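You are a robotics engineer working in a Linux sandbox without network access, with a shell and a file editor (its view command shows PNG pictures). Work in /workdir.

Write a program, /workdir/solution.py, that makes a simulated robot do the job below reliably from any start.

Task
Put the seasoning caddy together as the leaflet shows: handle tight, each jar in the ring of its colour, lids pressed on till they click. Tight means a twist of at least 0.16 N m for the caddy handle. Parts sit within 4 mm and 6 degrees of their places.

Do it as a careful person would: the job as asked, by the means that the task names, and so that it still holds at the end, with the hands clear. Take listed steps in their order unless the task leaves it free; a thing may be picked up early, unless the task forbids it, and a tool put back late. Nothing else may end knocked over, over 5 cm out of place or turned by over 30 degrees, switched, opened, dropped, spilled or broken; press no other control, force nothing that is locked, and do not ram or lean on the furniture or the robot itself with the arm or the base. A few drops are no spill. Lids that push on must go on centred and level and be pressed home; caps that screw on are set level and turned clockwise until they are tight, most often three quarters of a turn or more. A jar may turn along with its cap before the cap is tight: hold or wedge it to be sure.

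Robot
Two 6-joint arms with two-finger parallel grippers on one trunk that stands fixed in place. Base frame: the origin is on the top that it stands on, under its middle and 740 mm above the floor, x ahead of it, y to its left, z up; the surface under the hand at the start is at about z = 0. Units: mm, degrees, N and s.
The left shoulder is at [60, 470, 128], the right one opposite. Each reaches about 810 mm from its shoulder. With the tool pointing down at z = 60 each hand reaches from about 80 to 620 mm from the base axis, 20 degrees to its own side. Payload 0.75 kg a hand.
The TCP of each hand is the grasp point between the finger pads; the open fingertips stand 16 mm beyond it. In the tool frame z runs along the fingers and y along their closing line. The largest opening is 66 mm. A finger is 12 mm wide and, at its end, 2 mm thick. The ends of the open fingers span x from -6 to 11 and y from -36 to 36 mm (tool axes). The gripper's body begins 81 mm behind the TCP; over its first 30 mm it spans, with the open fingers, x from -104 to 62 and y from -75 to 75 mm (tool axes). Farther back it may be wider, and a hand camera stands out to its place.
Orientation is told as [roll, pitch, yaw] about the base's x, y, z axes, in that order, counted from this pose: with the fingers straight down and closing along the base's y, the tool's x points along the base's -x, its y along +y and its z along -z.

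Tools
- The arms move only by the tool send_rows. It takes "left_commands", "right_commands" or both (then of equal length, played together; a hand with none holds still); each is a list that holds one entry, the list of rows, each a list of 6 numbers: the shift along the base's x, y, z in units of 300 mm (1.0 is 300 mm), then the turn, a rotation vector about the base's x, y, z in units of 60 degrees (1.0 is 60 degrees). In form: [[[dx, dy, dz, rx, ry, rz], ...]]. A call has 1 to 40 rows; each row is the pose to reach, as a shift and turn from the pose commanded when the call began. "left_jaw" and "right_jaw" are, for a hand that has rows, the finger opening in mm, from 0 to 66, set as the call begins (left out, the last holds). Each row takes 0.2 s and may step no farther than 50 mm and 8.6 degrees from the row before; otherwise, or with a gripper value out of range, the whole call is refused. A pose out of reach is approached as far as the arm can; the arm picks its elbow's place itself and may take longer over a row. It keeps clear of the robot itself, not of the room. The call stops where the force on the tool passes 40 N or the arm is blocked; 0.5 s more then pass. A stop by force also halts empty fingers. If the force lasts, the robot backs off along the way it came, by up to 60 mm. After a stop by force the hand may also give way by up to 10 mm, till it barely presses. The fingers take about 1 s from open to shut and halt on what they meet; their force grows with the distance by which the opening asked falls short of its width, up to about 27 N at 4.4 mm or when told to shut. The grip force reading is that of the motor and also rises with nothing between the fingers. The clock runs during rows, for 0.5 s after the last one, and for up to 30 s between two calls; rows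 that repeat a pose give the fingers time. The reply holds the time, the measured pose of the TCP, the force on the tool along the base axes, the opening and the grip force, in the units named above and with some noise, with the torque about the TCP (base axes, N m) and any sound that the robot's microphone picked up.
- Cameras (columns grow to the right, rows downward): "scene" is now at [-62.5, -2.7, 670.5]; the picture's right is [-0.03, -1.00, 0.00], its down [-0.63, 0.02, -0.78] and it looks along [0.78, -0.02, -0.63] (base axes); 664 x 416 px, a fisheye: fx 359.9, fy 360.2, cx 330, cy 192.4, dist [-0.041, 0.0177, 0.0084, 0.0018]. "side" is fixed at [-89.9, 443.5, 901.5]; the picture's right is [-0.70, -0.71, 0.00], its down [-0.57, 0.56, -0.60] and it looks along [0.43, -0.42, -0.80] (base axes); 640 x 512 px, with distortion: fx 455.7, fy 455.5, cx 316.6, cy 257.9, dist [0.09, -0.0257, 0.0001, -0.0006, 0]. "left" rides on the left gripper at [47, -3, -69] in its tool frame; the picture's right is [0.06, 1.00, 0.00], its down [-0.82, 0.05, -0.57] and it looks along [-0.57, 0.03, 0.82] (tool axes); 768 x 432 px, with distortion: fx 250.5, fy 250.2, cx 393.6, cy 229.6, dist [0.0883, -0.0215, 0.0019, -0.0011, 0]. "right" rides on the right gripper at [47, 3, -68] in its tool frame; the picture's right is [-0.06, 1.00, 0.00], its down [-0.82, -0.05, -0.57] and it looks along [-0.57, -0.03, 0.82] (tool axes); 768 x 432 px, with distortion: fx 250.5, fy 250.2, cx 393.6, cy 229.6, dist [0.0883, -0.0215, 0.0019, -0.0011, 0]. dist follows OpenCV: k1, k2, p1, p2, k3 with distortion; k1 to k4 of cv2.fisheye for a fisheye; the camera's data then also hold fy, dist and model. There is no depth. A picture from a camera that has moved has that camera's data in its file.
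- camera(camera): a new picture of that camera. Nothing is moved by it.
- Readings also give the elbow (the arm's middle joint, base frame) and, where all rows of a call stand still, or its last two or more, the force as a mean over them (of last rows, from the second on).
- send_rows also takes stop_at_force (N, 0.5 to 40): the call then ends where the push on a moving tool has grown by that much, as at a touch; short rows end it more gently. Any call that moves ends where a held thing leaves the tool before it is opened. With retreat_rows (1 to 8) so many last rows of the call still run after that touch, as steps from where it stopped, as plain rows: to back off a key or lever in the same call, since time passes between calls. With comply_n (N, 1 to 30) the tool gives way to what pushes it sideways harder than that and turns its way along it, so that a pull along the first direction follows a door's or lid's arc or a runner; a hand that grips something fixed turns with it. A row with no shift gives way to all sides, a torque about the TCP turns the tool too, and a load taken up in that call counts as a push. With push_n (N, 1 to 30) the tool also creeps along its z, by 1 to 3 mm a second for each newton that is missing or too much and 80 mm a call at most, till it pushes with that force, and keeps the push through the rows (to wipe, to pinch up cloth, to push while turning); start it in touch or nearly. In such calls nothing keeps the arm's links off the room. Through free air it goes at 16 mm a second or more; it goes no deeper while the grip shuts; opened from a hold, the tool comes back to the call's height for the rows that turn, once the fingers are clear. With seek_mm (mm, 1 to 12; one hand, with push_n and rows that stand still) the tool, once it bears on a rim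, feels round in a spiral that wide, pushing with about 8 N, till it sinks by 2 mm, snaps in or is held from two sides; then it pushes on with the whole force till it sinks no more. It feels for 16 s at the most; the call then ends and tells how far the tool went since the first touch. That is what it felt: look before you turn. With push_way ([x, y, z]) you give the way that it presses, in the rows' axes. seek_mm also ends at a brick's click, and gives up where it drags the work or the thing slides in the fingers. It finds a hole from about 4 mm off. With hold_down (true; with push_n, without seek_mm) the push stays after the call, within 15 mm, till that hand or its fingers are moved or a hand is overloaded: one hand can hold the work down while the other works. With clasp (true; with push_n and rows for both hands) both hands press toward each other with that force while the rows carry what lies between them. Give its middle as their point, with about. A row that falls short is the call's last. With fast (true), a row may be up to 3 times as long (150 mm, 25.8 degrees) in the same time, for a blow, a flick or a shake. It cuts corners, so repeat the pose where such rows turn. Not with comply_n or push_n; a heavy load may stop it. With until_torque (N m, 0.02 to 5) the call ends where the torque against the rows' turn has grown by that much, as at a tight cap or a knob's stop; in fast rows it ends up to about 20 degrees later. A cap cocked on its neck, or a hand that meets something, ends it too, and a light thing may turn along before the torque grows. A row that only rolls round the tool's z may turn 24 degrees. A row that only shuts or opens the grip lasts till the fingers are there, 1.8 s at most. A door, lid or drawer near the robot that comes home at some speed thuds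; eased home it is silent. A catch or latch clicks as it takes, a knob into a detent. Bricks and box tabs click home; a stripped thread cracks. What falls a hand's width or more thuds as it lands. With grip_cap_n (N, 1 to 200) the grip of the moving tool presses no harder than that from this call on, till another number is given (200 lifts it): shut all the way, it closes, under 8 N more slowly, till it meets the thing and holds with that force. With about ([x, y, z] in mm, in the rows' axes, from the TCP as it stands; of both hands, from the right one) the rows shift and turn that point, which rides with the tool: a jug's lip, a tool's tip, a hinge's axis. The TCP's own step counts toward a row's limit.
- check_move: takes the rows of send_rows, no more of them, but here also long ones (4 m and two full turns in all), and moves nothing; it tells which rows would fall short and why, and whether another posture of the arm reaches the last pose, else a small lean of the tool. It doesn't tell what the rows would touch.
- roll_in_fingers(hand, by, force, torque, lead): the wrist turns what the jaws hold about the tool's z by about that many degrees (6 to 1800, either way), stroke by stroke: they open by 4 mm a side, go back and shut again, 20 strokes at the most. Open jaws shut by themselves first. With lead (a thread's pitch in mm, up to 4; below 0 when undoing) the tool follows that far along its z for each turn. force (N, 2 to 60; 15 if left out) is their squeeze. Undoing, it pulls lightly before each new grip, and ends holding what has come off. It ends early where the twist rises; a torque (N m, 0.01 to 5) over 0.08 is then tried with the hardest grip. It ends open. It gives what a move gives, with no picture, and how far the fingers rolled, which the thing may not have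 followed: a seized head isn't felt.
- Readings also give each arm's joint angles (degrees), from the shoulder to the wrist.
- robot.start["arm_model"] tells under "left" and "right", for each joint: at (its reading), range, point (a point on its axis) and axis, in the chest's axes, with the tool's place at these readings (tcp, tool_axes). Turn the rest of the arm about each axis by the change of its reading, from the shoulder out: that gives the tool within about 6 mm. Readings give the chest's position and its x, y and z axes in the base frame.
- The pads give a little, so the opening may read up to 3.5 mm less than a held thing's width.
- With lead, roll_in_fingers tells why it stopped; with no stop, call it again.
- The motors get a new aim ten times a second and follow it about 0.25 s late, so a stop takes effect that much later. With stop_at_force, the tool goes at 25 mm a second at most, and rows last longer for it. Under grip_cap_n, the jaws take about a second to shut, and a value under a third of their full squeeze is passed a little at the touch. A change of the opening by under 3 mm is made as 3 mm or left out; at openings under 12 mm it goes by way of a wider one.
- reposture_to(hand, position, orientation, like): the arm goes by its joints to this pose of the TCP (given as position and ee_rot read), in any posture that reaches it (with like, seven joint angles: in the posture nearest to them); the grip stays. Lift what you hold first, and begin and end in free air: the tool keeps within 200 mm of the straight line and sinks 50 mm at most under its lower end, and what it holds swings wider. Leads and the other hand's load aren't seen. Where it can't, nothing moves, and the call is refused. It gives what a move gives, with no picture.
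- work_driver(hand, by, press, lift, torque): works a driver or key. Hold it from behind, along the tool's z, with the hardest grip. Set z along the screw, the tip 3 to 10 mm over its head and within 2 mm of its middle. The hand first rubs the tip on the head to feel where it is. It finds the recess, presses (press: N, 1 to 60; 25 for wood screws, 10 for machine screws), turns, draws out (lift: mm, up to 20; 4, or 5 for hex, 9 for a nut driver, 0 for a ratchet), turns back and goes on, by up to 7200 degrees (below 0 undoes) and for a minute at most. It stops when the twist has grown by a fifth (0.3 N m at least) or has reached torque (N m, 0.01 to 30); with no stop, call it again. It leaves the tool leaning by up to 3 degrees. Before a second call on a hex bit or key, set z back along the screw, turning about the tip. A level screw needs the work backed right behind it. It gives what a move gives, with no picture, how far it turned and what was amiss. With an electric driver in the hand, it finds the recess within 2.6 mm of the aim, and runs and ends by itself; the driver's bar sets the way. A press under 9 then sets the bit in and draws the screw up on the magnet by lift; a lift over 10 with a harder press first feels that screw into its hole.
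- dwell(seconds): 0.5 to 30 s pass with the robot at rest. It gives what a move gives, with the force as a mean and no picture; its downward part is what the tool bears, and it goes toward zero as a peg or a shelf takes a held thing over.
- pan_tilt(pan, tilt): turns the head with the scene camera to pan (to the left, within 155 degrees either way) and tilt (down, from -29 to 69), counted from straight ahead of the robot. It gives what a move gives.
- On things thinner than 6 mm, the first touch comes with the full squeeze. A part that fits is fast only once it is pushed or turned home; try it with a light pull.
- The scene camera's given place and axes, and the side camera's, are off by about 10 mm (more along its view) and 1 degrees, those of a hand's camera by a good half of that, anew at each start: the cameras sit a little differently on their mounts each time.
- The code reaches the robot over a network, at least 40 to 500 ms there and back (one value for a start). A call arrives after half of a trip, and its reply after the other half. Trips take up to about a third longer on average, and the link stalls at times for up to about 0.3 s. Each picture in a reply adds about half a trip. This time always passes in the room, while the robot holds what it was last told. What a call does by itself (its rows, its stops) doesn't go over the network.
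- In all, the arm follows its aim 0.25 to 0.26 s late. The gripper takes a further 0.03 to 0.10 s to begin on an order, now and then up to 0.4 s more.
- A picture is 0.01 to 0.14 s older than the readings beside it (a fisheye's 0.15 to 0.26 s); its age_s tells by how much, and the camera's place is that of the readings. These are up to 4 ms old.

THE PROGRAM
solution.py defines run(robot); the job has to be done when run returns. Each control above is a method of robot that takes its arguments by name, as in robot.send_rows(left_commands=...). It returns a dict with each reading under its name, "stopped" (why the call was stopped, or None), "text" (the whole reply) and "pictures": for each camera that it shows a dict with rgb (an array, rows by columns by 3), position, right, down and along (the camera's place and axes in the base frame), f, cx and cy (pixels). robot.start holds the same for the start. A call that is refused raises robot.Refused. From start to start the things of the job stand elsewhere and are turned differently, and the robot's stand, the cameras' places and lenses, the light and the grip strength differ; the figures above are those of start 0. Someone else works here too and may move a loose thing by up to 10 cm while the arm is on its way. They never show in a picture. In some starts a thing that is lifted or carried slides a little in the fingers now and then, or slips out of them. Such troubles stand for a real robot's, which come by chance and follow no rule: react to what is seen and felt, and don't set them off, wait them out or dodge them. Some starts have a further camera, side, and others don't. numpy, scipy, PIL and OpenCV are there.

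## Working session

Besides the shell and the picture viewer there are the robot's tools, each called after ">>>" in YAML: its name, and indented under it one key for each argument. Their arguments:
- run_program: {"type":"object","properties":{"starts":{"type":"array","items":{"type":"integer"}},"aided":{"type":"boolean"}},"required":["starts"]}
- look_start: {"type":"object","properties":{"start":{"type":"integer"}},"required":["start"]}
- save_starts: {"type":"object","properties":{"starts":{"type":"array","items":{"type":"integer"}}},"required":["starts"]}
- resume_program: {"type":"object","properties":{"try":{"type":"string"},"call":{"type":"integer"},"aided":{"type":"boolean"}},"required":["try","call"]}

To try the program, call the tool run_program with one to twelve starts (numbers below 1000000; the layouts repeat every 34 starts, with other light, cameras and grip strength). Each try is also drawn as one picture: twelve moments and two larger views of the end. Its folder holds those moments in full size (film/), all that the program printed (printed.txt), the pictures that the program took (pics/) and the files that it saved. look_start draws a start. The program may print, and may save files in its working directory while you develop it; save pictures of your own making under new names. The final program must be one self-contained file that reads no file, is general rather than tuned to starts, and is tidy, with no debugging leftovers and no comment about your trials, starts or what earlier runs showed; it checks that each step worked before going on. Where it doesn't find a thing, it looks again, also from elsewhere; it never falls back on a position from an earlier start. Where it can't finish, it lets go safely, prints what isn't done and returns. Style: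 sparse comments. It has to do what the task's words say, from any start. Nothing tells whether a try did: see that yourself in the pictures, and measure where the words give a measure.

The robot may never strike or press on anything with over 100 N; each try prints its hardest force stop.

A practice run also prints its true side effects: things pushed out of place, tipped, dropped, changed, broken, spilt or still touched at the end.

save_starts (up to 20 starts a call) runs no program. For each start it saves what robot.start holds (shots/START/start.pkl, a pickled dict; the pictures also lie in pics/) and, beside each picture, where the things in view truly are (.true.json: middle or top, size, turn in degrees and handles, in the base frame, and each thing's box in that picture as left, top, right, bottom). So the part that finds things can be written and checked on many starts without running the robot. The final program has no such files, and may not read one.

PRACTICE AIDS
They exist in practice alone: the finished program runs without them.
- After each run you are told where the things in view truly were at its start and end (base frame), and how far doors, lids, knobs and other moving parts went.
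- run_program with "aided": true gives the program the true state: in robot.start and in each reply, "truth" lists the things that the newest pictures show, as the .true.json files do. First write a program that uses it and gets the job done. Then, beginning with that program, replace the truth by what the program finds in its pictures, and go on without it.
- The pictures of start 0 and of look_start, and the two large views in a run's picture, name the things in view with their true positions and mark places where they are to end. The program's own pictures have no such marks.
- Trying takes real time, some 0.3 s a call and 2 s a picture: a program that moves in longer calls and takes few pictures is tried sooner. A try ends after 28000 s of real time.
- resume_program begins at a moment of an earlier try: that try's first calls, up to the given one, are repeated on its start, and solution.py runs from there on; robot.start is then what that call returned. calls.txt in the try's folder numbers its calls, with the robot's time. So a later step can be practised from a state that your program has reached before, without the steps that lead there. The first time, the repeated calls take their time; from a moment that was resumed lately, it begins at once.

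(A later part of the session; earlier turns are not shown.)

```bash
cd /workdir && cat src/e_rig* src/f_room* src/g_cell* src/h_find*
```

```text
# ---------------------------------------------------------------- things, and the calibration on them

class Thing:
    def __init__(self, kind, pose):
        self.kind, self.pose, self.name = kind, pose, kind.name
        self.done, self.seat, self.colour, self.tint, self.mark = False, None, None, None, None

    @property
    def middle(self):
        return carry(self.pose, self.kind.middle)


class Seat:
    """A place for a thing on another, or on the table. The thing enters it from some height on, if it is within the play."""

    def __init__(self, on, local, entry=0.0, play=1.5, colour=None):
        self.on, self.local, self.entry, self.play = on, local, entry, play
        self.colour, self.thing = colour, None

    @property
    def pose(self):
        return self.on.pose @ self.local if self.on else self.local

    def holds(self, thing):
        """Whether a thing sits here as it should."""
        kind, M = thing.kind, inverse(self.pose) @ thing.pose
        off = carry(M, kind.middle) - kind.middle
        lean = abs(wrap(lean_of(M), 180 if kind is SPACER else 360))
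        turned = abs(yaw_of(M)) if kind in (PLATE, SPOON) else 0
        return norm(off[:2]) < 4.5 and abs(off[2]) < 6 and lean < 8 and turned < 25 and self.colour in (None, thing.colour)


class Rig:
    """Calibrates the arms on sightings of level things that stand still."""

    FLOOR = np.diag([0.15, 0.15, 0.15, 0.05, 0.05, 0.05]) ** 2

    def __init__(self, arms):
        self.arms, self.marks, self.heights, self.sightings = arms, [], [], {}

    def mark(self, M):
        self.marks.append(np.r_[M[:3, 3], yaw_of(M)])
        self.heights.append(M[2, 3])
        return len(self.marks) - 1

    def place_of(self, mark):
        return flat(*self.marks[mark])

    def add(self, view, mark, fit):
        noise = np.linalg.inv(fit.information + 1e-3 * np.eye(6)) + self.FLOOR
        self.sightings[id(view), mark] = (self.arms.index(view.arm), view.q, mark, inverse(view.pose) @ fit.pose,
                                          np.linalg.cholesky(np.linalg.inv(noise)).T)

    def forget(self, view, mark):
        self.sightings.pop((id(view), mark), None)

    def solve(self, rounds=2):
        side, q, mark, seen, whiten = (np.array(column) for column in zip(*self.sightings.values()))
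        n = len(Arm.SPREAD)

        def misfit(x):
            marks, found = x[2 * n:].reshape(-1, 4), np.zeros_like(seen)
            for i, arm in enumerate(self.arms):
                errors = x[i * n:i * n + n]
                found[side == i] = arm.tool_at(q[side == i], errors) @ arm.mount(errors) @ seen[side == i]
            gap = apart(found, pose(spin(2, marks[mark, 3]), marks[mark, :3]))
            return np.r_[(whiten @ gap[..., None]).ravel(), x[:2 * n] / np.tile(Arm.SPREAD, 2), (marks[:, 2] - self.heights) / 0.3]

        x = np.concatenate([arm.errors for arm in self.arms] + self.marks)
        for _ in range(rounds):
            miss = misfit(x)
            J = np.stack([misfit(x + 0.01 * e) - miss for e in np.eye(len(x))], 1) / 0.01
            weight = np.ones(len(miss))
            for _ in range(10):
                step = -np.linalg.solve(J.T @ (J * weight[:, None]) + 1e-4 * np.eye(len(x)), J.T @ (weight * miss))
                self.strain = np.sum((miss + J @ step)[:6 * len(q)].reshape(-1, 6) ** 2, 1)
                weight[:6 * len(q)] = np.repeat(1 / (1 + self.strain / 15), 6)
            x = x + step
        self.arms[0].errors, self.arms[1].errors, self.marks = x[:n], x[n:2 * n], list(x[2 * n:].reshape(-1, 4))


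# ---------------------------------------------------------------- room to move

FINGER_BALLS = np.array([(x, y, z, r) for z, y, r, xs in (
    (15.2, 1.3, 1.3, (-0.5, 3.5, 7.5)), (9, 2.7, 2.2, (-2, 3, 8)), (2, 4.5, 3.3, (-3.5, 2.5, 8.5)), (-8, 7.5, 5, (-5.5, 1.5, 8.5)),
    (-20, 11, 8, (-8, 0, 9)), (-35, 15, 12, (-11, 9)), (-52, 19, 16, (-13, 9)), (-70, 23, 20, (-13, 13))) for x in xs])
BODY_BALLS = np.array([(x, y, -98, 21) for x in (-14, 14) for y in (-60, -36, -12, 12, 36, 60)]
                      + [(-84, 0, -115, 38), (-45, 0, -130, 24), (52, 0, -78, 17), (0, 0, -135, 38), (0, 0, -170, 38), (0, 0, -200, 40)])


def hand_balls(width):
    finger = FINGER_BALLS + [0, width / 2, 0, 0]
    return np.vstack([finger, finger * [1, -1, 1, 1], BODY_BALLS])


def gaps(things, centres, most=40.0):
    """The distance of each point from the nearest thing or the table, up to a limit."""
    least = np.minimum(centres[..., 2], most)
    for thing in things:
        solids = thing.kind.solids
        local = carry(inverse(thing.pose), centres)
        near = ((local > thing.kind.low - most) & (local < thing.kind.high + most)).all(-1)
        if near.any():
            corner = solids[:, 6]
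            d = np.abs(local[near][:, None] - solids[:, :3]) - solids[:, 3:6]
            d = np.stack([box_distance(d[..., :2] + corner[:, None]) - corner, d[..., 2]], -1)
            least[near] = np.minimum(least[near], box_distance(d).min(-1))
    return least


def tops(things, points):
    """The height of what lies under these points: the table, a mat or a board."""
    heights = np.zeros(points.shape[:-1])
    for thing in things:
        if thing.kind in (MAT, RACK, BASE, PLATE):
            board = thing.kind.solids[0]
            inside = (np.abs(carry(inverse(thing.pose), points)[..., :2] - board[:2]) < board[3:5]).all(-1)
            heights = np.maximum(heights, inside * round(thing.pose[2, 3] + board[2] + board[5]))
    return heights


def box_distance(d):
    return norm(np.maximum(d, 0)) + np.minimum(d.max(-1), 0)


def clearance(arm, T, balls, things):
    """How far the arm and these balls of the tool's frame stay from the things at each pose, up to 25 mm."""
    q = arm.joints(T)
    upper = spin(2, q[:, 0]) @ spin(1, q[:, 1])
    elbow = arm.shoulder + carry(pose(upper), [(0, 0, UPPER_RISE), (ELBOW_SET, 0, UPPER_RISE)])
    fore = (upper @ spin(1, np.maximum(q[:, 2], 12)))[:, None, :, 2]
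    forearm = carry(T, [(0, 0, -WRIST_TO_TCP)]) - fore * np.array([45, 90, 135, 180])[:, None]
    centres = np.concatenate([carry(T, balls[:, :3]), forearm, elbow], 1)
    return np.minimum((gaps(things, centres, 65.0) - np.r_[balls[:, 3], [40] * 4, 18, 35]).min(1), 25)


# ---------------------------------------------------------------- moving about

class Cell:
    """The arms and the things around them."""

    def __init__(self, robot):
        self.robot = robot
        self.arms = [Arm(robot, "left"), Arm(robot, "right")]
        self.things = [Thing(TRUNK, np.eye(4))] + [Thing(ARM_FOOT, flat(*arm.shoulder[:2])) for arm in self.arms]
        self.floor = 150.0  # hands and loads cross the table above this

    def all_of(self, *kinds):
        return [thing for thing in self.things if thing.kind in kinds]

    def other(self, arm):
        return self.arms[arm is self.arms[0]]

    @staticmethod
    def rest_of(arm):
        return arm.shoulder * [0, 0.87, 0] + [290, 0, 250]

    @staticmethod
    def balls(arm, width):
        if not arm.load:
            return hand_balls(width)
        return np.vstack([hand_balls(width), np.pad(carry(arm.grip, arm.load.kind.skin), ((0, 0), (0, 1)))])

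    def room(self, arm, T, balls, without=()):
        things = [thing for thing in self.things if thing not in without and thing is not arm.load]
        return clearance(arm, T, balls, things + [Thing(IDLE_HAND, flat(*self.rest_of(self.other(arm))))])

    def ways(self, arm, here, goal, balls):
        """Ways from one pose to another, the lowest first, each as a list of legs."""
        hang = max(T[2, 3] - np.min(carry(T, balls[:, :3])[:, 2] - balls[:, 3]) for T in (here, goal))
        step = apart(goal, here)
        if norm(step[:2]) < 30 and norm(step[3:]) < 20:
            yield [straight(here, goal, 20)]
        for rise in (0, 25, 50, 80, 120, 160):
            height = max(here[2, 3], goal[2, 3], self.floor + hang) + rise
            for pull in (0, 70, 140):
                up, over = (arm.within_reach(shifted(T, (height - T[2, 3]) * UP), pull) for T in (here, goal))
                yield [straight(here, up, 28), arm.route(up, over), straight(over, goal, 28)]

    def travel(self, arm, goal, jaw=None):
        """Takes the hand over whatever is in the way to a pose."""
        if not self.other(arm).parked:
            self.park(self.other(arm))
        arm.parked = False
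        here, balls = arm.tool, self.balls(arm, max(arm.width, jaw or 0))
        ends, best = self.room(arm, np.array([here, goal]), balls), (-np.inf, None)
        for legs in self.ways(arm, here, goal, balls):
            path = np.concatenate([[here]] + legs)
            if arm.slack(path[1:]).min() < min(arm.slack(here), 0) - 2:
                continue
            path = np.concatenate([straight(A, B, 12) for A, B in zip(path, path[1:])])
            wanted = [min(end, 10) - 2.5 + 0.2 * (norm(path[:, :2, 3] - T[:2, 3]) + norm(apart(path, T)[:, 3:]))
                      for end, T in zip(ends, (here, goal))]
            margin = np.min(self.room(arm, path, balls) - np.minimum(np.minimum(*wanted), 18))
            if arm.load and arm.load.kind is JAR:
                margin = min(margin, max(lean_of(here @ arm.grip), 10) + 3 - lean_of(path @ arm.grip).max())
            if margin > best[0]:
                best = (margin, legs)
            if margin >= 0:
                break
        dbg('  travel', arm.side, goal[:3, 3], 'margin', best[0])  #DBG
        if best[0] < -10:
            raise Retry("no free way for the hand")
        arm.follow(np.concatenate([np.concatenate([leg, leg[-1:][:len(leg) > 1]]) for leg in best[1]]), jaw=jaw)

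    def park(self, arm):
        other = self.other(arm)
        other.parked, was = True, other.parked
        options = pose(tool_turn(np.arange(-180, 180, 20)), self.rest_of(arm))
        fit = (arm.slack(options) > 0) & (self.room(arm, options, hand_balls(66)) > 20)
        try:
            self.travel(arm, options[np.argmin(np.abs(arm.joints(options)[:, 5] - np.clip(arm.q[5], -60, 60)) + 1000 * ~fit)])
            arm.parked = True
        finally:
            other.parked = was

    def shoot(self, arm):
        reply = self.robot.camera(camera=arm.side)
        DBG['truth'] = reply.get('truth')  #DBG
        return View(reply["pictures"][arm.side], arm)

    def vantages(self, arm, target, distance, pitches=(-40, -25, -10, 5, 20, 35), rolls=(-20, 0, 20)):
        """Free poses from which the camera has the target above the fingers."""
        R = tool_turn(*np.array(list(itertools.product(range(-180, 180, 15), pitches, rolls)), float).T)
        T = pose(R, target - R @ carry(arm.mount(), distance * unit([0, -0.5, 1])))
        T = T[(arm.slack(T) > 4) & (T[:, 2, 3] > self.floor + 15)]
        return T[self.room(arm, T, hand_balls(66)) > 20] if len(T) else T

    def look(self, target, distance=260.0, aside=(0, 0), arms=None):
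        """A picture of a place, from above it or from some way aside, by the hand that is better placed."""
        best = (np.inf, None, None)
        for arm in arms or self.arms:
            T = self.vantages(arm, target, distance)
            if len(T):
                q = arm.joints(T)
                cost = norm((T @ arm.mount())[:, :2, 3] - target[:2] - aside) / 3 + 0.15 * np.abs(q[:, 5] - arm.q[5]) + 15 * arm.parked
                if cost.min() < best[0]:
                    best = (cost.min(), arm, T[cost.argmin()])
        _, arm, T = best
        if not arm:
            return []
        try:
            self.travel(arm, T, None if arm.load else 66)
        except Retry:
            return []
        return [self.shoot(arm)]


# ---------------------------------------------------------------- finding things in pictures

COLOURS = ("green", "orange", "red", "white")
RING_TINTS = np.array([(-0.32, 0.88), (0.34, 0.55), (0.8, 0.2), (0.02, 0.04)])
FILL_TINTS = np.array([(-0.13, 0.55), (0.3, 0.43), (0.63, 0.34), (0.02, 0.1)])


def lying(heading, z, dip=0.0):
    return pose(spin(2, heading) @ spin(1, 90 - dip), (0, 0, z))


def laid(kind, heading):
    """A spacer or the handle on its side, with its middle over the origin."""
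    return lying(heading, *((12, 4) if kind is HANDLE else (8, 0))) @ flat(*-kind.middle)


def rests(kind, spot, things):
    """The ways in which a loose thing may rest near a spot: on the table, on a board or across a board's edge."""
    reach = 90 if kind is HANDLE else kind.high[0] + 14
    levels = np.unique(tops(things, spot + np.vstack([circle(r, 0, gap=8) for r in (reach / 2, reach)])[:, :3]))
    poses, low = [flat(0, 0, z) for z in levels], levels[0]
    if kind is SPACER:
        poses += [lying(a, z + 8) @ flat(0, 0, -13) for a in range(0, 180, 20) for z in levels]
    elif kind is HANDLE:
        slopes = [(z, 5) for z in levels] + [(low, 12), (low + 11, -4)] * (len(levels) > 1)
        poses += [lying(a, z + 8.5, dip) @ flat(0, 0, -7) for a in range(0, 360, 10) for z, dip in slopes]
    elif len(levels) > 1:
        poses += [pose(spin(2, a) @ spin(1, lean), (0, 0, low + z)) for a in range(0, 360, 45) for lean, z in ((13, 5), (24, 9))]
    return shifted(np.array(poses), spot * [1, 1, 0])


def patch(xs, ys, step):
    return np.array([(x, y, 0.0) for x in np.arange(xs[0], xs[1] + 1, step) for y in np.arange(ys[0], ys[1] + 1, step)])


def shows(view, points, size=14.0):
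    """Whether a view shows these points with some room around, from near enough and from above."""
    C = view.pose
    eye, local = C[:3, 3] - points, carry(inverse(C), points)
    around = view.sees(view.pixels(local[..., None, :] + size * np.c_[SIDES, np.zeros(4)])).all(-1)
    return around & (local[..., 2] > 40) & (eye[..., 2] > 0.45 * norm(eye)) & (norm(eye) < 480)


def watchers(views, point, things, count=3):
    """The views that show a point best, among those with a free line of sight."""
    eyes = [(view, view.pose[:3, 3] - point) for view in views if shows(view, point)]
    eyes.sort(key=lambda entry: norm(entry[1]) ** 2 / entry[1][2])
    free = (view for view, eye in eyes if gaps(things, point + unit(eye) * np.arange(14, 170, 7)[:, None], 5.0).min() > 0)
    return list(itertools.islice(free, count))


def mean_tint(views, points, plain=False):
    tints = np.concatenate([view.tint(points, plain) for view in views])
    tints = tints[~np.isnan(tints[:, 0])]
    return np.median(tints, 0) if len(tints) else np.zeros(2)


def match_colours(tints, known):
    """Which of the known tints each of these is, none of them twice."""
    return min(itertools.permutations(range(len(known)), len(tints)), key=lambda order: np.sum((known[list(order)] - tints) ** 2))


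def fill_tint(M, views):
    return mean_tint(views, carry(M, np.vstack([circle(10, z)[:, :3] for z in (25, 40)])), True)


def find_board(kind, poses, views, spots):
    """The score and pose of a large thing, looked for around each of these spots."""
    def nearest(M):
        return sorted(views, key=lambda view: norm(view.pose[:3, 3] - carry(M, kind.middle)))[:4]

    tries = [shifted(np.array(poses), spot) for spot in spots]
    tries = sorted((search(kind.shape, M, nearest(M[0]), grid(40, 5), 2.5) for M in tries), key=lambda t: -t[0])
    score, M = max((search(kind.shape, [pose(spin(2, a) @ M[:3, :3], M[:3, 3]) for a in (-4, -2, 0, 2, 4)], nearest(M), grid(8, 2), 1.2)
                    for _, M in tries[:4]), key=lambda t: t[0])
    return score, Fit(kind.shape, M, nearest(M), [5, 5, 0.01, 0.01, 0.01, 3], (3, 2, 1.5)).pose


def examine(kind, poses, views, half=8, slack=3.0):
    """The score and pose of a loose thing that may be near one of these poses."""
    poses, level = np.array(poses), kind is not SPOON and np.abs(np.array(poses)[:, 2, 2]).min() > 0.996
    step = np.clip(min(norm(carry(poses[0], kind.skin) - view.pose[:3, 3]).min() for view in views) / 70, 0.8, 2)
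    if len(poses) > 30:
        M = search(kind.shape, poses[::5 if len(poses) > 40 else 1], views, grid(half, 4), 2.5)[1]
        poses = poses[poses[:, :3, 2] @ M[:3, 2] > 0.94]
    M = search(kind.shape, poses, views, grid(half, step), 2.5)[1]
    spread = slack * np.array([1, 1, 1, 2, 2, 2] if len(views) > 1 else [1, 1, 0.1, 0.7, 0.7, 2])
    if not level:
        M = Fit(kind.shape, M, views, spread, (4, 3, 2, 1.5)).pose
    if kind is not SPOON and abs(M[2, 2]) > 0.996:
        M = pose(turn(swing(M[:3, 2], UP * M[2, 2])) @ M[:3, :3], M[:3, 3])
        M = Fit(kind.shape, M, views, spread * [1, 1, 1, 0.01, 0.01, 1], (4, 3, 2, 1.5)[2 - 2 * level:]).pose
    return likeness(kind, M, views), M


def likeness(kind, M, views):
    """How much the views look like this thing at this pose, by its outline and its colour."""
    score = search(kind.shape, [M], views, np.zeros((1, 3)), 1.2)[0]
    if kind in (SPACER, HANDLE):
        tints = np.concatenate([view.tint(carry(M, circle(4, 10)[:, :3])) for view in views])
        score += 0.3 * np.mean(tints[:, 1] > 0.75) - 0.1
    if kind is JAR:
        inside, around = ([np.log(sample(view.image(), view.project(carry(M, np.vstack(rings)[:, :3]))) + 8) for view in views]
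                          for rings in ([circle(14, 45), circle(14, 20)], [circle(60, 25, gap=5)]))
        strangeness = np.mean([np.median(norm(a[:, None] - b).min(1)) for a, b in zip(inside, around)])
        score += 2 * min(strangeness, 0.12) - 0.1
    return score


def vacant(kind, M, things):
    """Whether a thing at this pose keeps out of the others. Rings and holes look like jars and lids, so these must be off the boards."""
    axis = carry(M, np.linspace(4, kind.high[2] - 4, 6)[:, None] * UP)
    over = [np.abs(carry(inverse(thing.pose), axis)[:, :2]).max(1).min() for thing in things if thing.kind in (PLATE, BASE)]
    others = [thing for thing in things if thing.kind not in (MAT, RACK)]
    return gaps(others, np.maximum(axis + UP, [-1e4, -1e4, 5])).min() > 4 and (kind not in (JAR, LID) or min(over) > 80)


def brass_spots(views, spots):
    """Those of the spots where some views show brass, the plainest first."""
    hits = []
    for view in views:
        points = spots + np.array([8, 16, 24])[:, None, None] * UP
        tint, eye = view.tint(points), view.pose[:3, 3] - spots
        brass = np.clip(tint[..., 1] - 0.8, 0, 0.4) * (np.abs(tint[..., 0] - 0.35) < 0.45)
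        valid = (eye[:, 2] > 0.45 * norm(eye)) & (norm(eye) < 450) & (carry(inverse(view.pose), spots)[:, 2] > 40)
        hits.append(np.where(valid[None], brass, np.nan))
    seen = np.sum(~np.isnan(hits), 0)
    strength, found = (np.nansum(hits, 0) / (seen + 1)).max(0), []
    while strength.max() > 0.03 and len(found) < 16:
        found.append(spots[strength.argmax()])
        strength[norm(spots - found[-1]) < 15] = 0
    return found


def hunt(kinds, views, xs, ys, things, least=0.36):
    """Loose things of these kinds within some bounds, the likeliest first. A kind is listed once for each that is wanted."""
    found, kinds, things, known = [], list(kinds), list(things), len(things)
    for kind in dict.fromkeys(kinds):
        if kind in (SPACER, HANDLE):
            spots = patch(xs, ys, 4)
            spots[:, 2] = np.maximum(tops(things, spots) - MAT_TOP, 0)
            spots = brass_spots(views, spots[gaps([thing for thing in things if thing.kind is not MAT], spots + 28 * UP, 3.0) > 2])
        else:
            near = [(spot, watchers(views, spot + 15 * UP + kind.middle, things)) for spot in patch(xs, ys, 44)]
            tries = [search(kind.shape, [flat(*spot[:2], 5)], best, grid(24, 4), 2.5) for spot, best in near if best]
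            spots = []
            for _, M in sorted(tries, key=lambda t: -t[0]):
                if len(spots) < 12 and all(norm(M[:2, 3] - spot[:2]) > 20 for spot in spots) and vacant(kind, M, things):
                    spots.append(M[:3, 3] * [1, 1, 0])
        for spot in spots:
            best = watchers(views, spot + (45 if kind is JAR else 22) * UP, things, 4)
            if best:
                found.append((*examine(kind, rests(kind, spot, things), best), kind, best))
    for score, M, kind, best in sorted(found, key=lambda t: -t[0]):
        if kind in kinds and score > least and vacant(kind, M, things):
            kinds.remove(kind)
            things.append(Thing(kind, M))
            things[-1].tint = fill_tint(M, best)
            things[-1].score = score  #DBG
    return things[known:]
```

```bash
cd /workdir && cat src/i_scout*
```

```text
class Scout(Cell):
    """Calibrates the arms, finds the things and keeps track of them."""

    LOOSE = [JAR] * 4 + [LID] * 4 + [SPACER] * 4 + [HANDLE] + [SPOON] * 4

    def glance(self, pan, tilt):
        """Rough places of the plate, the base and the leaflet, from the head."""
        self.robot.pan_tilt(pan=pan, tilt=tilt)
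        self.robot.dwell(seconds=0.5)
        head = View(self.robot.camera(camera="scene")["pictures"]["scene"])
        yaws = range(-45, 45, 6)
        score, plate = find_board(PLATE, [flat(0, 0, z, a) for a in yaws for z in (26, 46)], [head], patch((160, 480), (-480, 480), 80))
        spots = patch((160, 480), (-480, 480), 10)
        spots = spots[norm(spots[:, :2] - plate[:2, 3]) > 170]
        red = np.nan_to_num(head.tint(spots[:, None] + grid(80, 20) + BOARD_TOP * UP)[..., 0])
        spot = spots[np.minimum(red, np.percentile(red, 95)).mean(1).argmax()]
        base = find_board(BASE, [flat(0, 0, plate[2, 3] - 36, a) for a in yaws], [head], [spot])[1]
        leaflet = find_board(LEAFLET, [flat(0, 0, 0, a) @ LEAFLET_LEAN for a in (-4, 0, 4)], [head], patch((460, 540), (-320, 320), 80))[1]
        dbg('glance', score, plate[:3, 3], base[:3, 3], (leaflet @ inverse(LEAFLET_LEAN))[:3, 3])  #DBG
        if score < 0.35:
            raise Retry("the plate is not to be seen")
        self.plate = Thing(PLATE, flat(*plate[:2, 3], MAT_TOP + 26, yaw_of(plate)))
        self.base = Thing(BASE, flat(*base[:2, 3], 0, yaw_of(base)))
        self.things = self.all_of(TRUNK, ARM_FOOT) + [self.plate, self.base]
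        self.set_room(shifted(leaflet, [-20, 0, 0]), base[1, 3] + 25)

    def set_room(self, leaflet, middle):
        """Places the leaflet, and the walls about the table's middle."""
        self.things = [thing for thing in self.things if thing.kind not in (LEAFLET, WALLS)]
        self.things += [Thing(LEAFLET, leaflet), Thing(WALLS, flat((leaflet @ inverse(LEAFLET_LEAN))[0, 3], middle))]
        self.table = (80, 620), (middle - 620, middle + 600)

    def sight(self, view, thing, wide=False):
        """Enters a view of the plate or the base into the calibration."""
        M = self.rig.place_of(thing.mark)
        points = carry(M, 80 * np.c_[np.r_[CORNERS, SIDES], np.zeros(8)])
        view.unmask()
        self.rig.forget(view, thing.mark)
        local = carry(inverse(view.pose), points)
        if view.sees(view.pixels(local)).sum() < 3 or local[:, 2].min() < 50 or norm(local).mean() > 420:
            return False
        if wide:
            turns = [M @ flat(0, 0, z, a) for a in range(-12, 13, 4) for z in (-12, 0, 12)]
            M = search(thing.kind.shape, turns, [view], grid(66, 3), 2.5)[1]
        fit = Fit(thing.kind.shape, M, [view], [20, 20, 20, 5, 5, 5], (9, 7, 5, 3, 2, 1.5) if wide else (4, 3, 2, 1.5))
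        if wide: dbg('sight', view.arm.side, thing.name, fit.share, fit.count)  #DBG
        if fit.share > (0.65 if thing is self.plate else 0.5):
            self.rig.add(view, thing.mark, fit)
            return True
        return False

    def refit(self, views):
        for _ in range(2):
            for view, thing in itertools.product(views, (self.plate, self.base)):
                self.sight(view, thing)
            self.rig.solve()
        for thing in (self.plate, self.base):
            thing.pose = self.rig.place_of(thing.mark)
        dbg('refit', np.sort(self.rig.strain)[::-1].round(), self.arms[0].errors, self.arms[1].errors)  #DBG

    def calibrate(self):
        """Each hand looks at the plate and at the base with its wrist turned in many ways."""
        self.rig, views = Rig(self.arms), []
        for thing in (self.plate, self.base):
            thing.mark = self.rig.mark(thing.pose)
        for arm in sorted(self.arms, key=lambda arm: norm(arm.shoulder - self.plate.pose[:3, 3])):
            good = 0
            for thing, count in zip(sorted((self.plate, self.base), key=lambda thing: norm(arm.shoulder - thing.pose[:3, 3])), (5, 2)):
                middle = self.rig.place_of(thing.mark)[:3, 3]
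                T = np.concatenate([self.vantages(arm, middle, distance, (-30, -10, 10, 28)) for distance in (250, 300)])
                for goal in spread_out(arm, T, count):
                    self.travel(arm, goal, 66)
                    views.append(self.shoot(arm))
                    if self.sight(views[-1], thing, wide=True):
                        self.rig.solve()
                        good += 1
            if good < 3:
                raise Retry("too few good views to calibrate the " + arm.side + " hand")
        self.refit(views)
        if np.median(self.rig.strain) > 30:
            raise Retry("the views of the plate and the base don't agree")
        return views

    def survey(self, nudge=0.0):
        """Pictures of the whole table."""
        views = []
        for arm in sorted(self.arms, key=lambda arm: arm.parked):
            for row, out in enumerate((40, 250, 460)):
                for x in (170, 330, 490)[::(-1) ** row]:
                    target = np.array([x, self.base.pose[1, 3] + np.sign(arm.shoulder[1]) * (out + nudge), 0])
                    views += self.look(target, 270, (nudge, nudge), [arm])
        return views

    def fill_in(self, views):
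        """Adds views of the places that fewer than two of these show."""
        spots, views = patch(*self.table, 30) + 30 * UP, list(views)
        spots = spots[(gaps(self.all_of(WALLS, LEAFLET, ARM_FOOT, TRUNK), spots) > 15) & (tops(self.things, spots) <= MAT_TOP) & (spots[:, 0] < 570)]
        for _ in range(8):
            spots = spots[np.sum([shows(view, spots) for view in views], 0) < 2]
            crowd = norm(spots[:, None] - spots) < 90
            if not len(spots) or crowd.sum(1).max() < 3:
                break
            crowd = crowd[crowd.sum(1).argmax()]
            new = self.look(spots[crowd].mean(0) * [1, 1, 0], 290, 60 * SIDES[len(views) % 4])
            dbg('fill in', len(spots), spots[crowd].mean(0), len(new))  #DBG
            views, spots = views + new, spots if new and shows(new[0], spots[crowd]).any() else spots[~crowd]
        return views

    def take_stock(self):
        """Finds everything that the job needs."""
        for arm in self.arms[::-1]:
            self.park(arm)
        for pan, tilt in ((0, 58), (12, 50), (-12, 50)):
            try:
                self.glance(pan, tilt)
                views = self.calibrate()
                break
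            except Retry as why:
                dbg('RETRY', why)  #DBG
                for arm in self.arms:
                    arm.errors = np.zeros(18)
                    self.park(arm)
        else:
            raise GiveUp("the plate and the base were not found")
        self.floor = 135.0
        views += self.survey()
        self.refit(views)
        self.find_fixtures(views)
        self.read_plate(views)
        self.find_missing(self.fill_in(views))
        self.find_all(*self.LOOSE)
        self.floor = 85.0

    def find_fixtures(self, views):
        turns = [flat(0, 0, 0, a) for a in range(-12, 13, 4)]
        mat = find_board(MAT, turns, views, grid(80, 80) + self.plate.pose[:3, 3] * [1, 1, 0])[1]
        spots = [spot for spot in patch((360, 520), (-560, 480), 80) if norm(spot - mat[:3, 3]) > 280]
        score, rack = find_board(RACK, turns, views, spots)
        if score < 0.3:
            raise GiveUp("the spoons' rack was not found")
        leaflet = find_board(LEAFLET, [self.all_of(LEAFLET)[0].pose], views, [np.array([20, 0, 0])])[1]
        self.set_room(leaflet, rack[1, 3] + 285)
        self.rack = Thing(RACK, rack)
        self.things += [Thing(MAT, mat), self.rack]
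        self.spoon_seats = [Seat(self.rack, flat(*hole, MAT_TOP, 180), 27, 1.0) for hole in RACK_HOLES]

    def read_plate(self, views):
        """Turns the plate's frame so that the orange ring has its place in the leaflet, and notes the rings' colours."""
        best = watchers(views, self.plate.pose[:3, 3], [], 6)
        tints = [mean_tint(best, carry(self.plate.pose, circle(30.5, 0, *ring)[:, :3])) for ring in RINGS]
        colours = [COLOURS[i] for i in match_colours(np.array(tints), RING_TINTS)]
        quarters = colours.index("orange") - 1
        self.plate.pose = self.plate.pose @ flat(0, 0, 0, 90 * quarters)
        self.rings = dict(zip(np.roll(colours, -quarters), RINGS))
        self.base.pose = self.base.pose @ flat(0, 0, 0, -90 * round((yaw_of(self.base.pose) + 90) / 90))
        dbg('plate', yaw_of(self.plate.pose), 'base', yaw_of(self.base.pose), list(map(str, self.rings)))  #DBG

    def missing(self):
        kinds = list(self.LOOSE)
        for thing in self.all_of(*kinds):
            kinds.remove(thing.kind)
        return kinds

    def occupant(self, kind, seat):
        """The thing of this kind that stands on a seat, well or badly."""
        return next((thing for thing in self.all_of(kind) if norm(thing.middle - carry(seat.pose, kind.middle)) < 20), None)

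    def look_on(self, seat, kind, views):
        """The thing of this kind that these views show on a seat, if any."""
        best = watchers(views, carry(seat.pose, (kind.high[2] - 2) * UP), self.things, 5)
        if best:
            score, M = examine(kind, seat.pose @ pose(spin(2, np.arange(0, 360, 20 if kind is SPOON else 360))), best, 4)
            dbg('seated', kind.name, score, apart(M, seat.pose))  #DBG
            if score > (0.24 if kind is SPOON else 0.4):
                return M

    def find_missing(self, views, bounds=None):
        """Enters the loose things that these views show and that aren't known yet."""
        for seat in self.spoon_seats[:4]:
            M = self.look_on(seat, SPOON, views) if SPOON in self.missing() and not self.occupant(SPOON, seat) else None
            if M is not None:
                self.things.append(Thing(SPOON, M))
                self.things[-1].seat = seat
        found = hunt([kind for kind in self.missing() if kind is not SPOON], views, *(bounds or self.table), self.things)
        jars = [thing for thing in found if thing.kind is JAR]
        free = [i for i, colour in enumerate(COLOURS) if colour not in [jar.colour for jar in self.all_of(JAR)]]
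        for jar, i in zip(jars, match_colours(np.array([jar.tint for jar in jars]).reshape(-1, 2), FILL_TINTS[free])):
            jar.colour = COLOURS[free[i]]
        for thing in found: dbg('found', thing.name, getattr(thing, 'colour', ''), thing.score, thing.middle, lean_of(thing.pose))  #DBG
        self.things += found

    def look_about(self, middle):
        return [view for aside in ((-90, 0), (50, 90), (50, -90)) for view in self.look(middle * [1, 1, 0], 280, aside)]

    def find_near(self, middle, views):
        self.find_missing(views, [np.clip([at - 150, at + 150], *ends) for at, ends in zip(middle, self.table)])

    def find_again(self, thing):
        """Looks for a thing that isn't where it was thought to be: on its seat, then near that place."""
        views = self.look_about(thing.middle)
        self.things.remove(thing)
        M = self.look_on(thing.seat, thing.kind, views) if thing.seat and thing.seat.on else None
        if M is None:
            return self.find_near(thing.middle, views)
        thing.pose = M
        self.things.append(thing)

    def find_all(self, *kinds):
        if SPOON in kinds and SPOON in self.missing():
            self.find_near(self.rack.pose[:3, 3], self.look_about(self.rack.pose[:3, 3]))
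        for nudge in (50, -50):
            if set(kinds) & set(self.missing()):
                self.find_missing(self.fill_in(self.survey(nudge)))

    def move_caddy(self, M):
        """Notes a new pose of the base; what is built on it goes along."""
        change = M @ inverse(self.base.pose)
        for thing in self.things:
            if thing.done or thing is self.base:
                thing.pose = change @ thing.pose

    def caddy(self):
        """The board that shows best where the caddy is, and its look."""
        shown, loads = self.plate if self.plate.done else self.base, [arm.load for arm in self.arms]
        things = [thing for thing in self.all_of(*self.LOOSE) if thing not in loads and norm(thing.middle - shown.pose[:3, 3]) < 200]
        return shown, Pile(shown, LABELS * self.plate.done, things)

    def find_large(self, thing):
        """Looks anew for the loose plate or for the caddy."""
        loose = thing is self.plate and not thing.done
        shown, shape = (thing, PLATE.shape) if loose else self.caddy()
        views = self.look_about(shown.pose[:3, 3])
        turns = [shown.pose @ flat(0, 0, 0, a) for a in range(-42, 45, 6)]
        score, M = find_board(Kind(shown.name, shape, shown.kind.solids), turns, views, grid(80, 80))
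        dbg('find_large', shown.name, score, apart(M, shown.pose))  #DBG
        if score < 0.4:
            raise Retry("the " + shown.name + " is not to be seen", thing)
        if loose:
            shown.pose = M
        else:
            self.move_caddy(M @ inverse(shown.pose) @ self.base.pose)


def spread_out(arm, T, count):
    """Some of these poses that differ most at the wrist, in the order of its roll."""
    if not len(T):
        return T
    q = arm.joints(T)[:, 3:] * [1, 1, 0.25]
    picks = [np.argmax(norm(q - q.mean(0)))]
    while len(picks) < min(count, len(T)):
        picks.append(np.argmax(norm(q[:, None] - q[picks]).min(1)))
    return T[sorted(picks, key=lambda i: -q[i, 2] * np.sign(arm.q[5]))]
```

```bash
cd /workdir && cat src/j_hands*
```

```text
# ---------------------------------------------------------------- taking and putting

class Grip:
    """How a kind of thing is held: a point of it lies between the pads at some depth of the fingers."""

    def __init__(self, point, depth, width, opening, pitches, frames=None, foot=((0, 0, 0),)):
        self.width, self.opening, self.foot = width, opening, foot
        self.pad = np.array([3.0, 0, depth])
        holds = pose(tool_turn(0, np.array(pitches, float)), point) @ flat(*-self.pad)
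        self.holds = holds if frames is None else np.concatenate([frame @ holds for frame in frames])
        self.turns = pose(spin(2, np.arange(0, 360, 15) if frames is None else np.zeros(1)))


STEEP, FLAT = np.arange(-30, 31, 7.5), np.r_[np.arange(-90, -37, 7.5), np.arange(37.5, 91, 7.5)]
GRIPS = {
    SPACER: Grip((0, 0, 15), 12, 16, 36, np.r_[STEEP, FLAT]),
    HANDLE: Grip((0, 0, 32), 12, 12, 46, FLAT[np.abs(FLAT) > 40]),
    JAR: Grip((0, 0, 52), 8, 52, 66, STEEP),
    LID: Grip((0, 0, 19.5), 11.5, 17.6, 40, STEEP),
    SPOON: Grip((0, 0, 85), 8, 9, 30, STEEP, [flat(0, 0, 0, a) for a in (90, -90)]),
    PLATE: Grip((0, 0, -3), 10, 30, 52, STEEP, [flat(*42 * side, 0, bearing(side) + a) for side in SIDES for a in (0, 180)], np.c_[PINS, np.zeros(4)]),
}
GRIPS[SPACER].turns = np.concatenate([GRIPS[SPACER].turns, pose(spin(1, 180), 26 * UP) @ GRIPS[SPACER].turns])
HOVER = 50.0


def squared_up(kind, M):
    """The pose of a round thing that leans, turned on its axis so that its y is level."""
    if kind in (PLATE, SPOON) or not 3 < lean_of(M) < 177:
        return M
    return pose(spin(2, bearing(M[:3, 2])) @ spin(1, lean_of(M)), M[:3, 3])


def next_probe(misses, play):
    """The likeliest offset of a hole, given the offsets at which it was missed."""
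    spots = grid(6, 0.5)
    odds = (1 + (norm(spots) / 2) ** 2) ** -2
    for miss in misses:
        odds *= 1 - 0.9 / (1 + (norm(spots - miss) / play) ** 4)
    return spots[np.argmax(odds @ (1 / (1 + (norm(spots[:, None] - spots) / play) ** 4)))]


class Planner(Scout):
    """Chooses arms, holds and places to set things down in between."""

    def costs(self, arm, kind, M, without, holds=None, rise=HOVER):
        """What each hold costs at each turn of a thing at this pose; infinite where it can't be had."""
        grip = GRIPS[kind]
        T = M @ grip.turns @ (grip.holds if holds is None else holds)[:, None]
        shape, T = T.shape[:2], T.reshape(-1, 4, 4)
        slack = np.minimum(arm.slack(T), arm.slack(shifted(T, rise * UP)) + 6)
        tilt, heel = 180 - lean_of(T), np.degrees(np.arcsin(np.abs(T[:, 2, 1]).clip(0, 1)))
        cost, fit = np.full(len(T), np.inf), (slack > 1) & (tilt < 61) & (heel < 30)
        if fit.any():
            T, balls = T[fit], hand_balls(grip.opening)
            room = [self.room(arm, shifted(T, z * UP), balls, without) for z in (0, 6, 22, rise)]
            own = np.min([clearance(arm, shifted(T, z * UP), balls, [Thing(kind, M)]) for z in (3, 15, 30)], 0) if kind is not PLATE else 9
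            free = np.minimum(np.min(room[1:], 0), own + 4)
            cost[fit] = np.where((room[0] > -0.5) & (free > 2), 0.25 * np.maximum(8 - free, 0) ** 2, np.inf)
        cost += 0.02 * np.maximum(18 - slack, 0) ** 2 + (tilt / 20) ** 2 + (heel / 8) ** 2
        return cost.reshape(shape)

    def take_costs(self, thing, without=()):
        M = squared_up(thing.kind, thing.pose)
        return np.array([self.costs(arm, thing.kind, M, [thing, *without]).min(1) for arm in self.arms]) + self.grudges[thing.kind]

    def put_costs(self, kind, seat, without=()):
        return np.array([self.costs(arm, kind, seat.pose, without, rise=max(seat.entry + 25, 40)).min(1) for arm in self.arms])

    def free_spots(self, thing, r, near, count):
        """Level places on the table or a mat with this much room around, the handiest to some points first."""
        spots = patch((110, 500), (-420, 420), 15)
        others = [other for other in self.things if other is not thing]
        under = tops(others, spots[:, None] + circle(r + 8, 5, gap=10)[:, :3])
        spots[:, 2] = np.minimum(under.max(1), MAT_TOP)
        low = np.min(gaps(others, spots[:, None] + np.vstack([circle(r + 14, 7, gap=8), circle(r / 2, 7)])[:, :3]), 1)
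        cost = sum(np.maximum(norm(spots[:, :2] - point[:2]) - 400, 0) ** 2 for point in near) / 100
        cost += 4 * np.maximum(60 - gaps(others, spots + 60 * UP, 90.0), 0) + 0.05 * norm(spots - self.base.pose[:3, 3])
        cost[(np.ptp(under, axis=1) > 0) | (low < 6) | (norm(spots - thing.middle) < 60)] = np.inf
        best = []
        while len(best) < count and np.isfinite(cost.min()):
            best.append(flat(*spots[cost.argmin()]))
            cost[norm(spots - spots[cost.argmin()]) < 50] = np.inf
        return best

    def spare_seats(self, thing, near):
        """Places where a thing can be set down for a while."""
        kind = thing.kind
        if kind is PLATE:
            return [Seat(None, thing.pose @ flat(0, 0, 0, a)) for a in (0, 90, 180, 270)] + [
                Seat(self.base, flat(0, 0, PLATE_TOP, a), 10) for a in (90, 180, 270)]
        if kind is SPOON:
            return [Seat(seat.on, seat.local @ flat(0, 0, 0, a), seat.entry, seat.play)
                    for seat in self.spoon_seats if not self.occupant(kind, seat) for a in (0, 180)]
        poses = self.free_spots(thing, kind.high[0], near, 5) if kind is not HANDLE else []
        if kind is HANDLE or kind is SPACER and abs(thing.pose[2, 2]) < 0.7:
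            poses += [spot @ laid(kind, a) for spot in self.free_spots(thing, kind.middle[2], near, 3) for a in range(0, 360, 45)]
        return [Seat(None, M) for M in poses]

    def plan(self, thing, seat):
        """The thing to move, the arm and hold for it, and where it goes: to its seat, or down for a better hold."""
        takes, puts = self.take_costs(thing), self.put_costs(thing.kind, seat, [thing])
        best = ((takes + puts).min(), takes + puts, seat)
        if 12 + takes.min() + puts.min() < best[0]:
            near = [self.arms[costs.min(1).argmin()].shoulder for costs in (takes, puts)]
            for spare in self.spare_seats(thing, near):
                between = self.put_costs(thing.kind, spare, [thing])
                cost = 12 + (takes + between).min() + min((between + puts).min(), 100 + between.min())
                if cost < best[0]:
                    best = (cost, takes + between, spare)
        if best[0] > 60 and thing.kind is not PLATE:
            thing, best = self.make_room(thing, puts) or (thing, best)
        if not np.isfinite(best[0]):
            raise Retry("no hold on the " + thing.name + " gets it to its place", thing)
        side, hold = np.unravel_index(best[1].argmin(), best[1].shape)
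        dbg('plan', thing.name, thing.middle, lean_of(thing.pose), self.arms[side].side, 'hold', hold, 'cost', best[0], takes.min(), puts.min(), 'to', best[2].pose[:3, 3], lean_of(best[2].pose), best[2] is seat)  #DBG
        return thing, side, hold, best[2]

    def make_room(self, thing, puts):
        """A neighbour that is in the way of a good hold on a thing, and a plan to set it aside."""
        def worth(takes):
            return min((takes + puts).min(), 40 + takes.min(), 999)

        now = worth(self.take_costs(thing))
        others = [other for other in self.all_of(SPACER, HANDLE, JAR, LID) if other is not thing and not other.done]
        for other in sorted(others, key=lambda other: norm(other.middle - thing.middle))[:3]:
            if worth(self.take_costs(thing, [other])) < now - 20:
                takes = self.take_costs(other)
                options = [(takes + self.put_costs(other.kind, spare, [other]), spare) for spare in self.spare_seats(other, [other.middle])
                           if norm(spare.pose[:3, 3] - thing.middle) > 110]
                best = min(((costs.min(), costs, spare) for costs, spare in options), key=lambda option: option[0], default=(np.inf,))
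                if np.isfinite(best[0]):
                    return other, best

    def best_turn(self, arm, kind, M, hold, without, rise=HOVER):
        turns = GRIPS[kind].turns
        cost = self.costs(arm, kind, M, without, hold[None], rise)[0] + np.abs(arm.joints(M @ turns @ hold)[:, 5] - arm.q[5]) / 120
        if not np.isfinite(cost.min()):
            raise Retry("no free hold on the " + kind.name)
        return turns[cost.argmin()]


class Hands(Planner):
    """Takes things and puts them on their seats, guided by the hand's camera."""

    def spot(self, thing, view):
        """Corrects the pose of a thing from a close view."""
        for other in self.all_of(JAR, LID, HANDLE, SPOON):
            if other is not thing and (thing.kind is PLATE or norm(other.middle - view.pose[:3, 3]) < norm(thing.middle - view.pose[:3, 3]) - 30):
                view.hide_thing(other.kind, other.pose)
        least, score = 0.12 if thing.kind is SPOON else 0.25, -1
        if thing.seat and thing.seat.on:
            score, M = examine(thing.kind, [thing.pose], [view], 1, 0.8 if thing.kind is JAR else 2)
        if score < 1.4 * least:
            score, M = examine(thing.kind, [thing.pose], [view], 4 if thing.kind is SPOON else 10)
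        dbg('  spot', thing.name, score, apart(M, thing.pose), versus(thing.kind, M))  #DBG
        show(view, 'spot', (thing.kind.shape, M))  #DBG
        if score < least:
            raise Retry("the " + thing.name + " is not where it was thought to be", thing)
        thing.pose = M

    def reach_for(self, arm, thing, hold):
        """Brings the open fingers around a thing; gives the pose that the hand is to have."""
        kind, grip = thing.kind, GRIPS[thing.kind]
        thing.pose = squared_up(kind, thing.pose)
        thing.pose = thing.pose @ self.best_turn(arm, kind, thing.pose, hold, [thing])
        self.travel(arm, shifted(thing.pose @ hold, HOVER * UP), grip.opening)
        self.spot(thing, self.shoot(arm))
        T = thing.pose @ hold
        arm.follow(np.array([shifted(T, z * UP) for z in (36, 24, 14)]))
        arm.arrive(shifted(T, 3.5 * UP), [grip.pad], 1.3, 3, 0.6)
        arm.sink_to(T)
        return T

    @staticmethod
    def shut(arm, thing, width):
        arm.set_jaw(0)
        if abs(arm.width + 1.5 - width) > 4.5:
            raise Retry("the fingers missed the " + thing.name, thing)

    def take(self, arm, thing, hold):
        T, pad = self.reach_for(arm, thing, hold), flat(*GRIPS[thing.kind].pad)
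        self.shut(arm, thing, GRIPS[thing.kind].width)
        dbg('  closed', arm.width, twist(inverse(T) @ arm.tool))  #DBG
        stray = twist(inverse(arm.tool @ pad) @ T @ pad) * [1, 0, 1, 0, 1, 0]
        thing.seat = None
        arm.load, arm.grip = thing, pad @ untwist(stray) @ inverse(hold @ pad)
        arm.rise(HOVER)
        self.feel_load(arm)

    @staticmethod
    def feel_load(arm):
        thing = arm.load
        if arm.width < GRIPS[thing.kind].width - 6:
            arm.load = None
            raise Retry("the " + thing.name + " has slipped out of the fingers", thing)

    def check_load(self, arm, view, doubt):
        """Measures how the load sits in the fingers. In doubt, it may have slid or tipped by much."""
        self.feel_load(arm)
        kind, tool = arm.load.kind, arm.tool
        frame, M = tool @ flat(*GRIPS[kind].pad), tool @ arm.grip
        tips = frame @ pose(spin(1, np.arange(-16, 17, 2))) @ inverse(frame) @ M
        slid = search(kind.held, tips, [view], grid(12, 1)[:, [0, 2, 1]] @ tool[:3, :3].T, 2.0)[1]
        fits = [Fit(kind.held, start, [view], [spread, 0.7, spread, 1, 2 * spread, 3], (4, 3, 2, 1.5), frame) for start, spread in ((M, 1), (slid, 2))]
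        found = fits[int(fits[1].share * fits[1].count > (1.25 if doubt else 1.5) * fits[0].share * fits[0].count)].pose
        dbg('  load', arm.width, *[x for fit in fits for x in (fit.share, fit.count, twist(inverse(frame) @ fit.pose @ inverse(M) @ frame))], 'alt' * (found is not fits[0].pose), versus(kind, found))  #DBG
        show(view, 'load', (kind.held, found))  #DBG
        arm.grip = inverse(tool) @ found
        view.hide_thing(kind, found)

    def check_caddy(self, view):
        """Corrects the pose of the caddy from a close view."""
        shown, shape = self.caddy()
        moved = search(shape, [shown.pose @ flat(0, 0, 0, a) for a in range(-6, 7, 2)], [view], grid(8, 1), 1.2)[1]
        fits = [Fit(shape, M, [view], [2, 2, 0.7, 0.15, 0.15, 0.7], (4, 3, 2, 1.5)) for M in (shown.pose, moved)]
        fit = fits[int(fits[1].share > fits[0].share + 0.12)]
        dbg('  caddy', *[x for fit in fits for x in (fit.share, fit.count, apart(fit.pose, shown.pose))], versus(shown.kind, fit.pose))  #DBG
        show(view, 'caddy', (shape, fit.pose))  #DBG
        if fit.count > 40 and fit.share < 0.3:
            raise Retry("the caddy is not where it was", self.base)
        if fit.count > 40:
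            self.move_caddy(flat(*fit.pose[:3, 3], yaw_of(fit.pose)) @ inverse(shown.pose) @ self.base.pose)

    def put(self, arm, seat):
        """Feels for the seat with the load, and looks anew after every few misses."""
        thing, misses = arm.load, []
        turned = self.best_turn(arm, thing.kind, seat.pose, inverse(arm.grip), [thing], seat.entry + 25)
        for attempt in range(12):
            if attempt % 4 == 0:
                self.travel(arm, shifted(seat.pose @ turned @ inverse(arm.grip), (seat.entry + 22) * UP))
                view = self.shoot(arm)
                self.check_load(arm, view, attempt > 0)
                if seat.on and seat.on.kind is not RACK and thing is not self.plate:
                    self.check_caddy(view)
            T, foot = seat.pose @ turned @ inverse(arm.grip), carry(arm.grip @ inverse(turned), GRIPS[thing.kind].foot)
            aim = shifted(T, next_probe(misses, seat.play))
            arm.arrive(shifted(aim, (seat.entry + 4) * UP), foot, 0.6 * seat.play if seat.on else 3.0)
            touch = self.lower(arm, aim, seat.entry, 3.5 if thing.kind is JAR else 5.5)
            miss = np.mean(carry(touch, foot) - carry(T, foot), 0)
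            dbg('   probe', aim[:2, 3] - T[:2, 3], miss - seat.entry * UP)  #DBG
            home = miss[2] < max(seat.entry - (10 if thing.kind is SPACER else 20), 3.5)
            if not seat.on or home and (thing.kind is not LID or self.press(arm)):
                return self.let_go(arm, seat, turned)
            misses.append(miss * [1, 1, 0])
            arm.rise(seat.entry + 8 - miss[2], learn=0.0)
        raise Retry("the " + thing.name + " doesn't go into its place", self.base)

    @staticmethod
    def lower(arm, home, entry, push):
        """Lowers the hand step by step, gently at the entry and at home, till the load bears; gives the pose of the first touch."""
        high, idle, poses = entry + 4, arm.force[2], []
        lead = arm.tool[2, 3] - home[2, 3] - high
        while high > -10:
            high -= 3.5 if high > entry - 5 else np.clip(high - 2, 3.5, 9)
            arm.sink_to(shifted(home, high * UP))
            now = arm.tool[2, 3] - home[2, 3]
            poses.append(arm.tool)
            dbg('    sink', high, now, arm.force - idle * UP, (arm.tool - home)[:2, 3])  #DBG
            if arm.force[2] - idle > (push if now > 2 else 3.5) or now - high - lead > (7 if now > 2 else 4):
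                break
        return next(T for T in poses if T[2, 3] < poses[-1][2, 3] + 1)

    @staticmethod
    def press(arm):
        """Presses ever harder; tells whether something has clicked in."""
        for _ in range(16):
            reply = arm.sink(3, pressing=True)
            dbg('    press', arm.tool[:3, 3], arm.force)  #DBG
            if "snap" in reply["text"] or "click" in reply["text"]:
                dbg('   snap', arm.force)  #DBG
                return True
            if reply["stopped"] or norm(arm.force) > 33:
                break
        return False

    def let_go(self, arm, seat, turned):
        thing = arm.load
        arm.relax()
        arm.set_jaw(GRIPS[thing.kind].opening)
        arm.load, thing.seat, thing.pose = None, seat, seat.pose @ turned
        if thing.kind is LID and seat.on:
            seat.thing, thing.done = thing, True
        arm.rise(HOVER)
        if not thing.done:
            self.spot(thing, self.shoot(arm))
```

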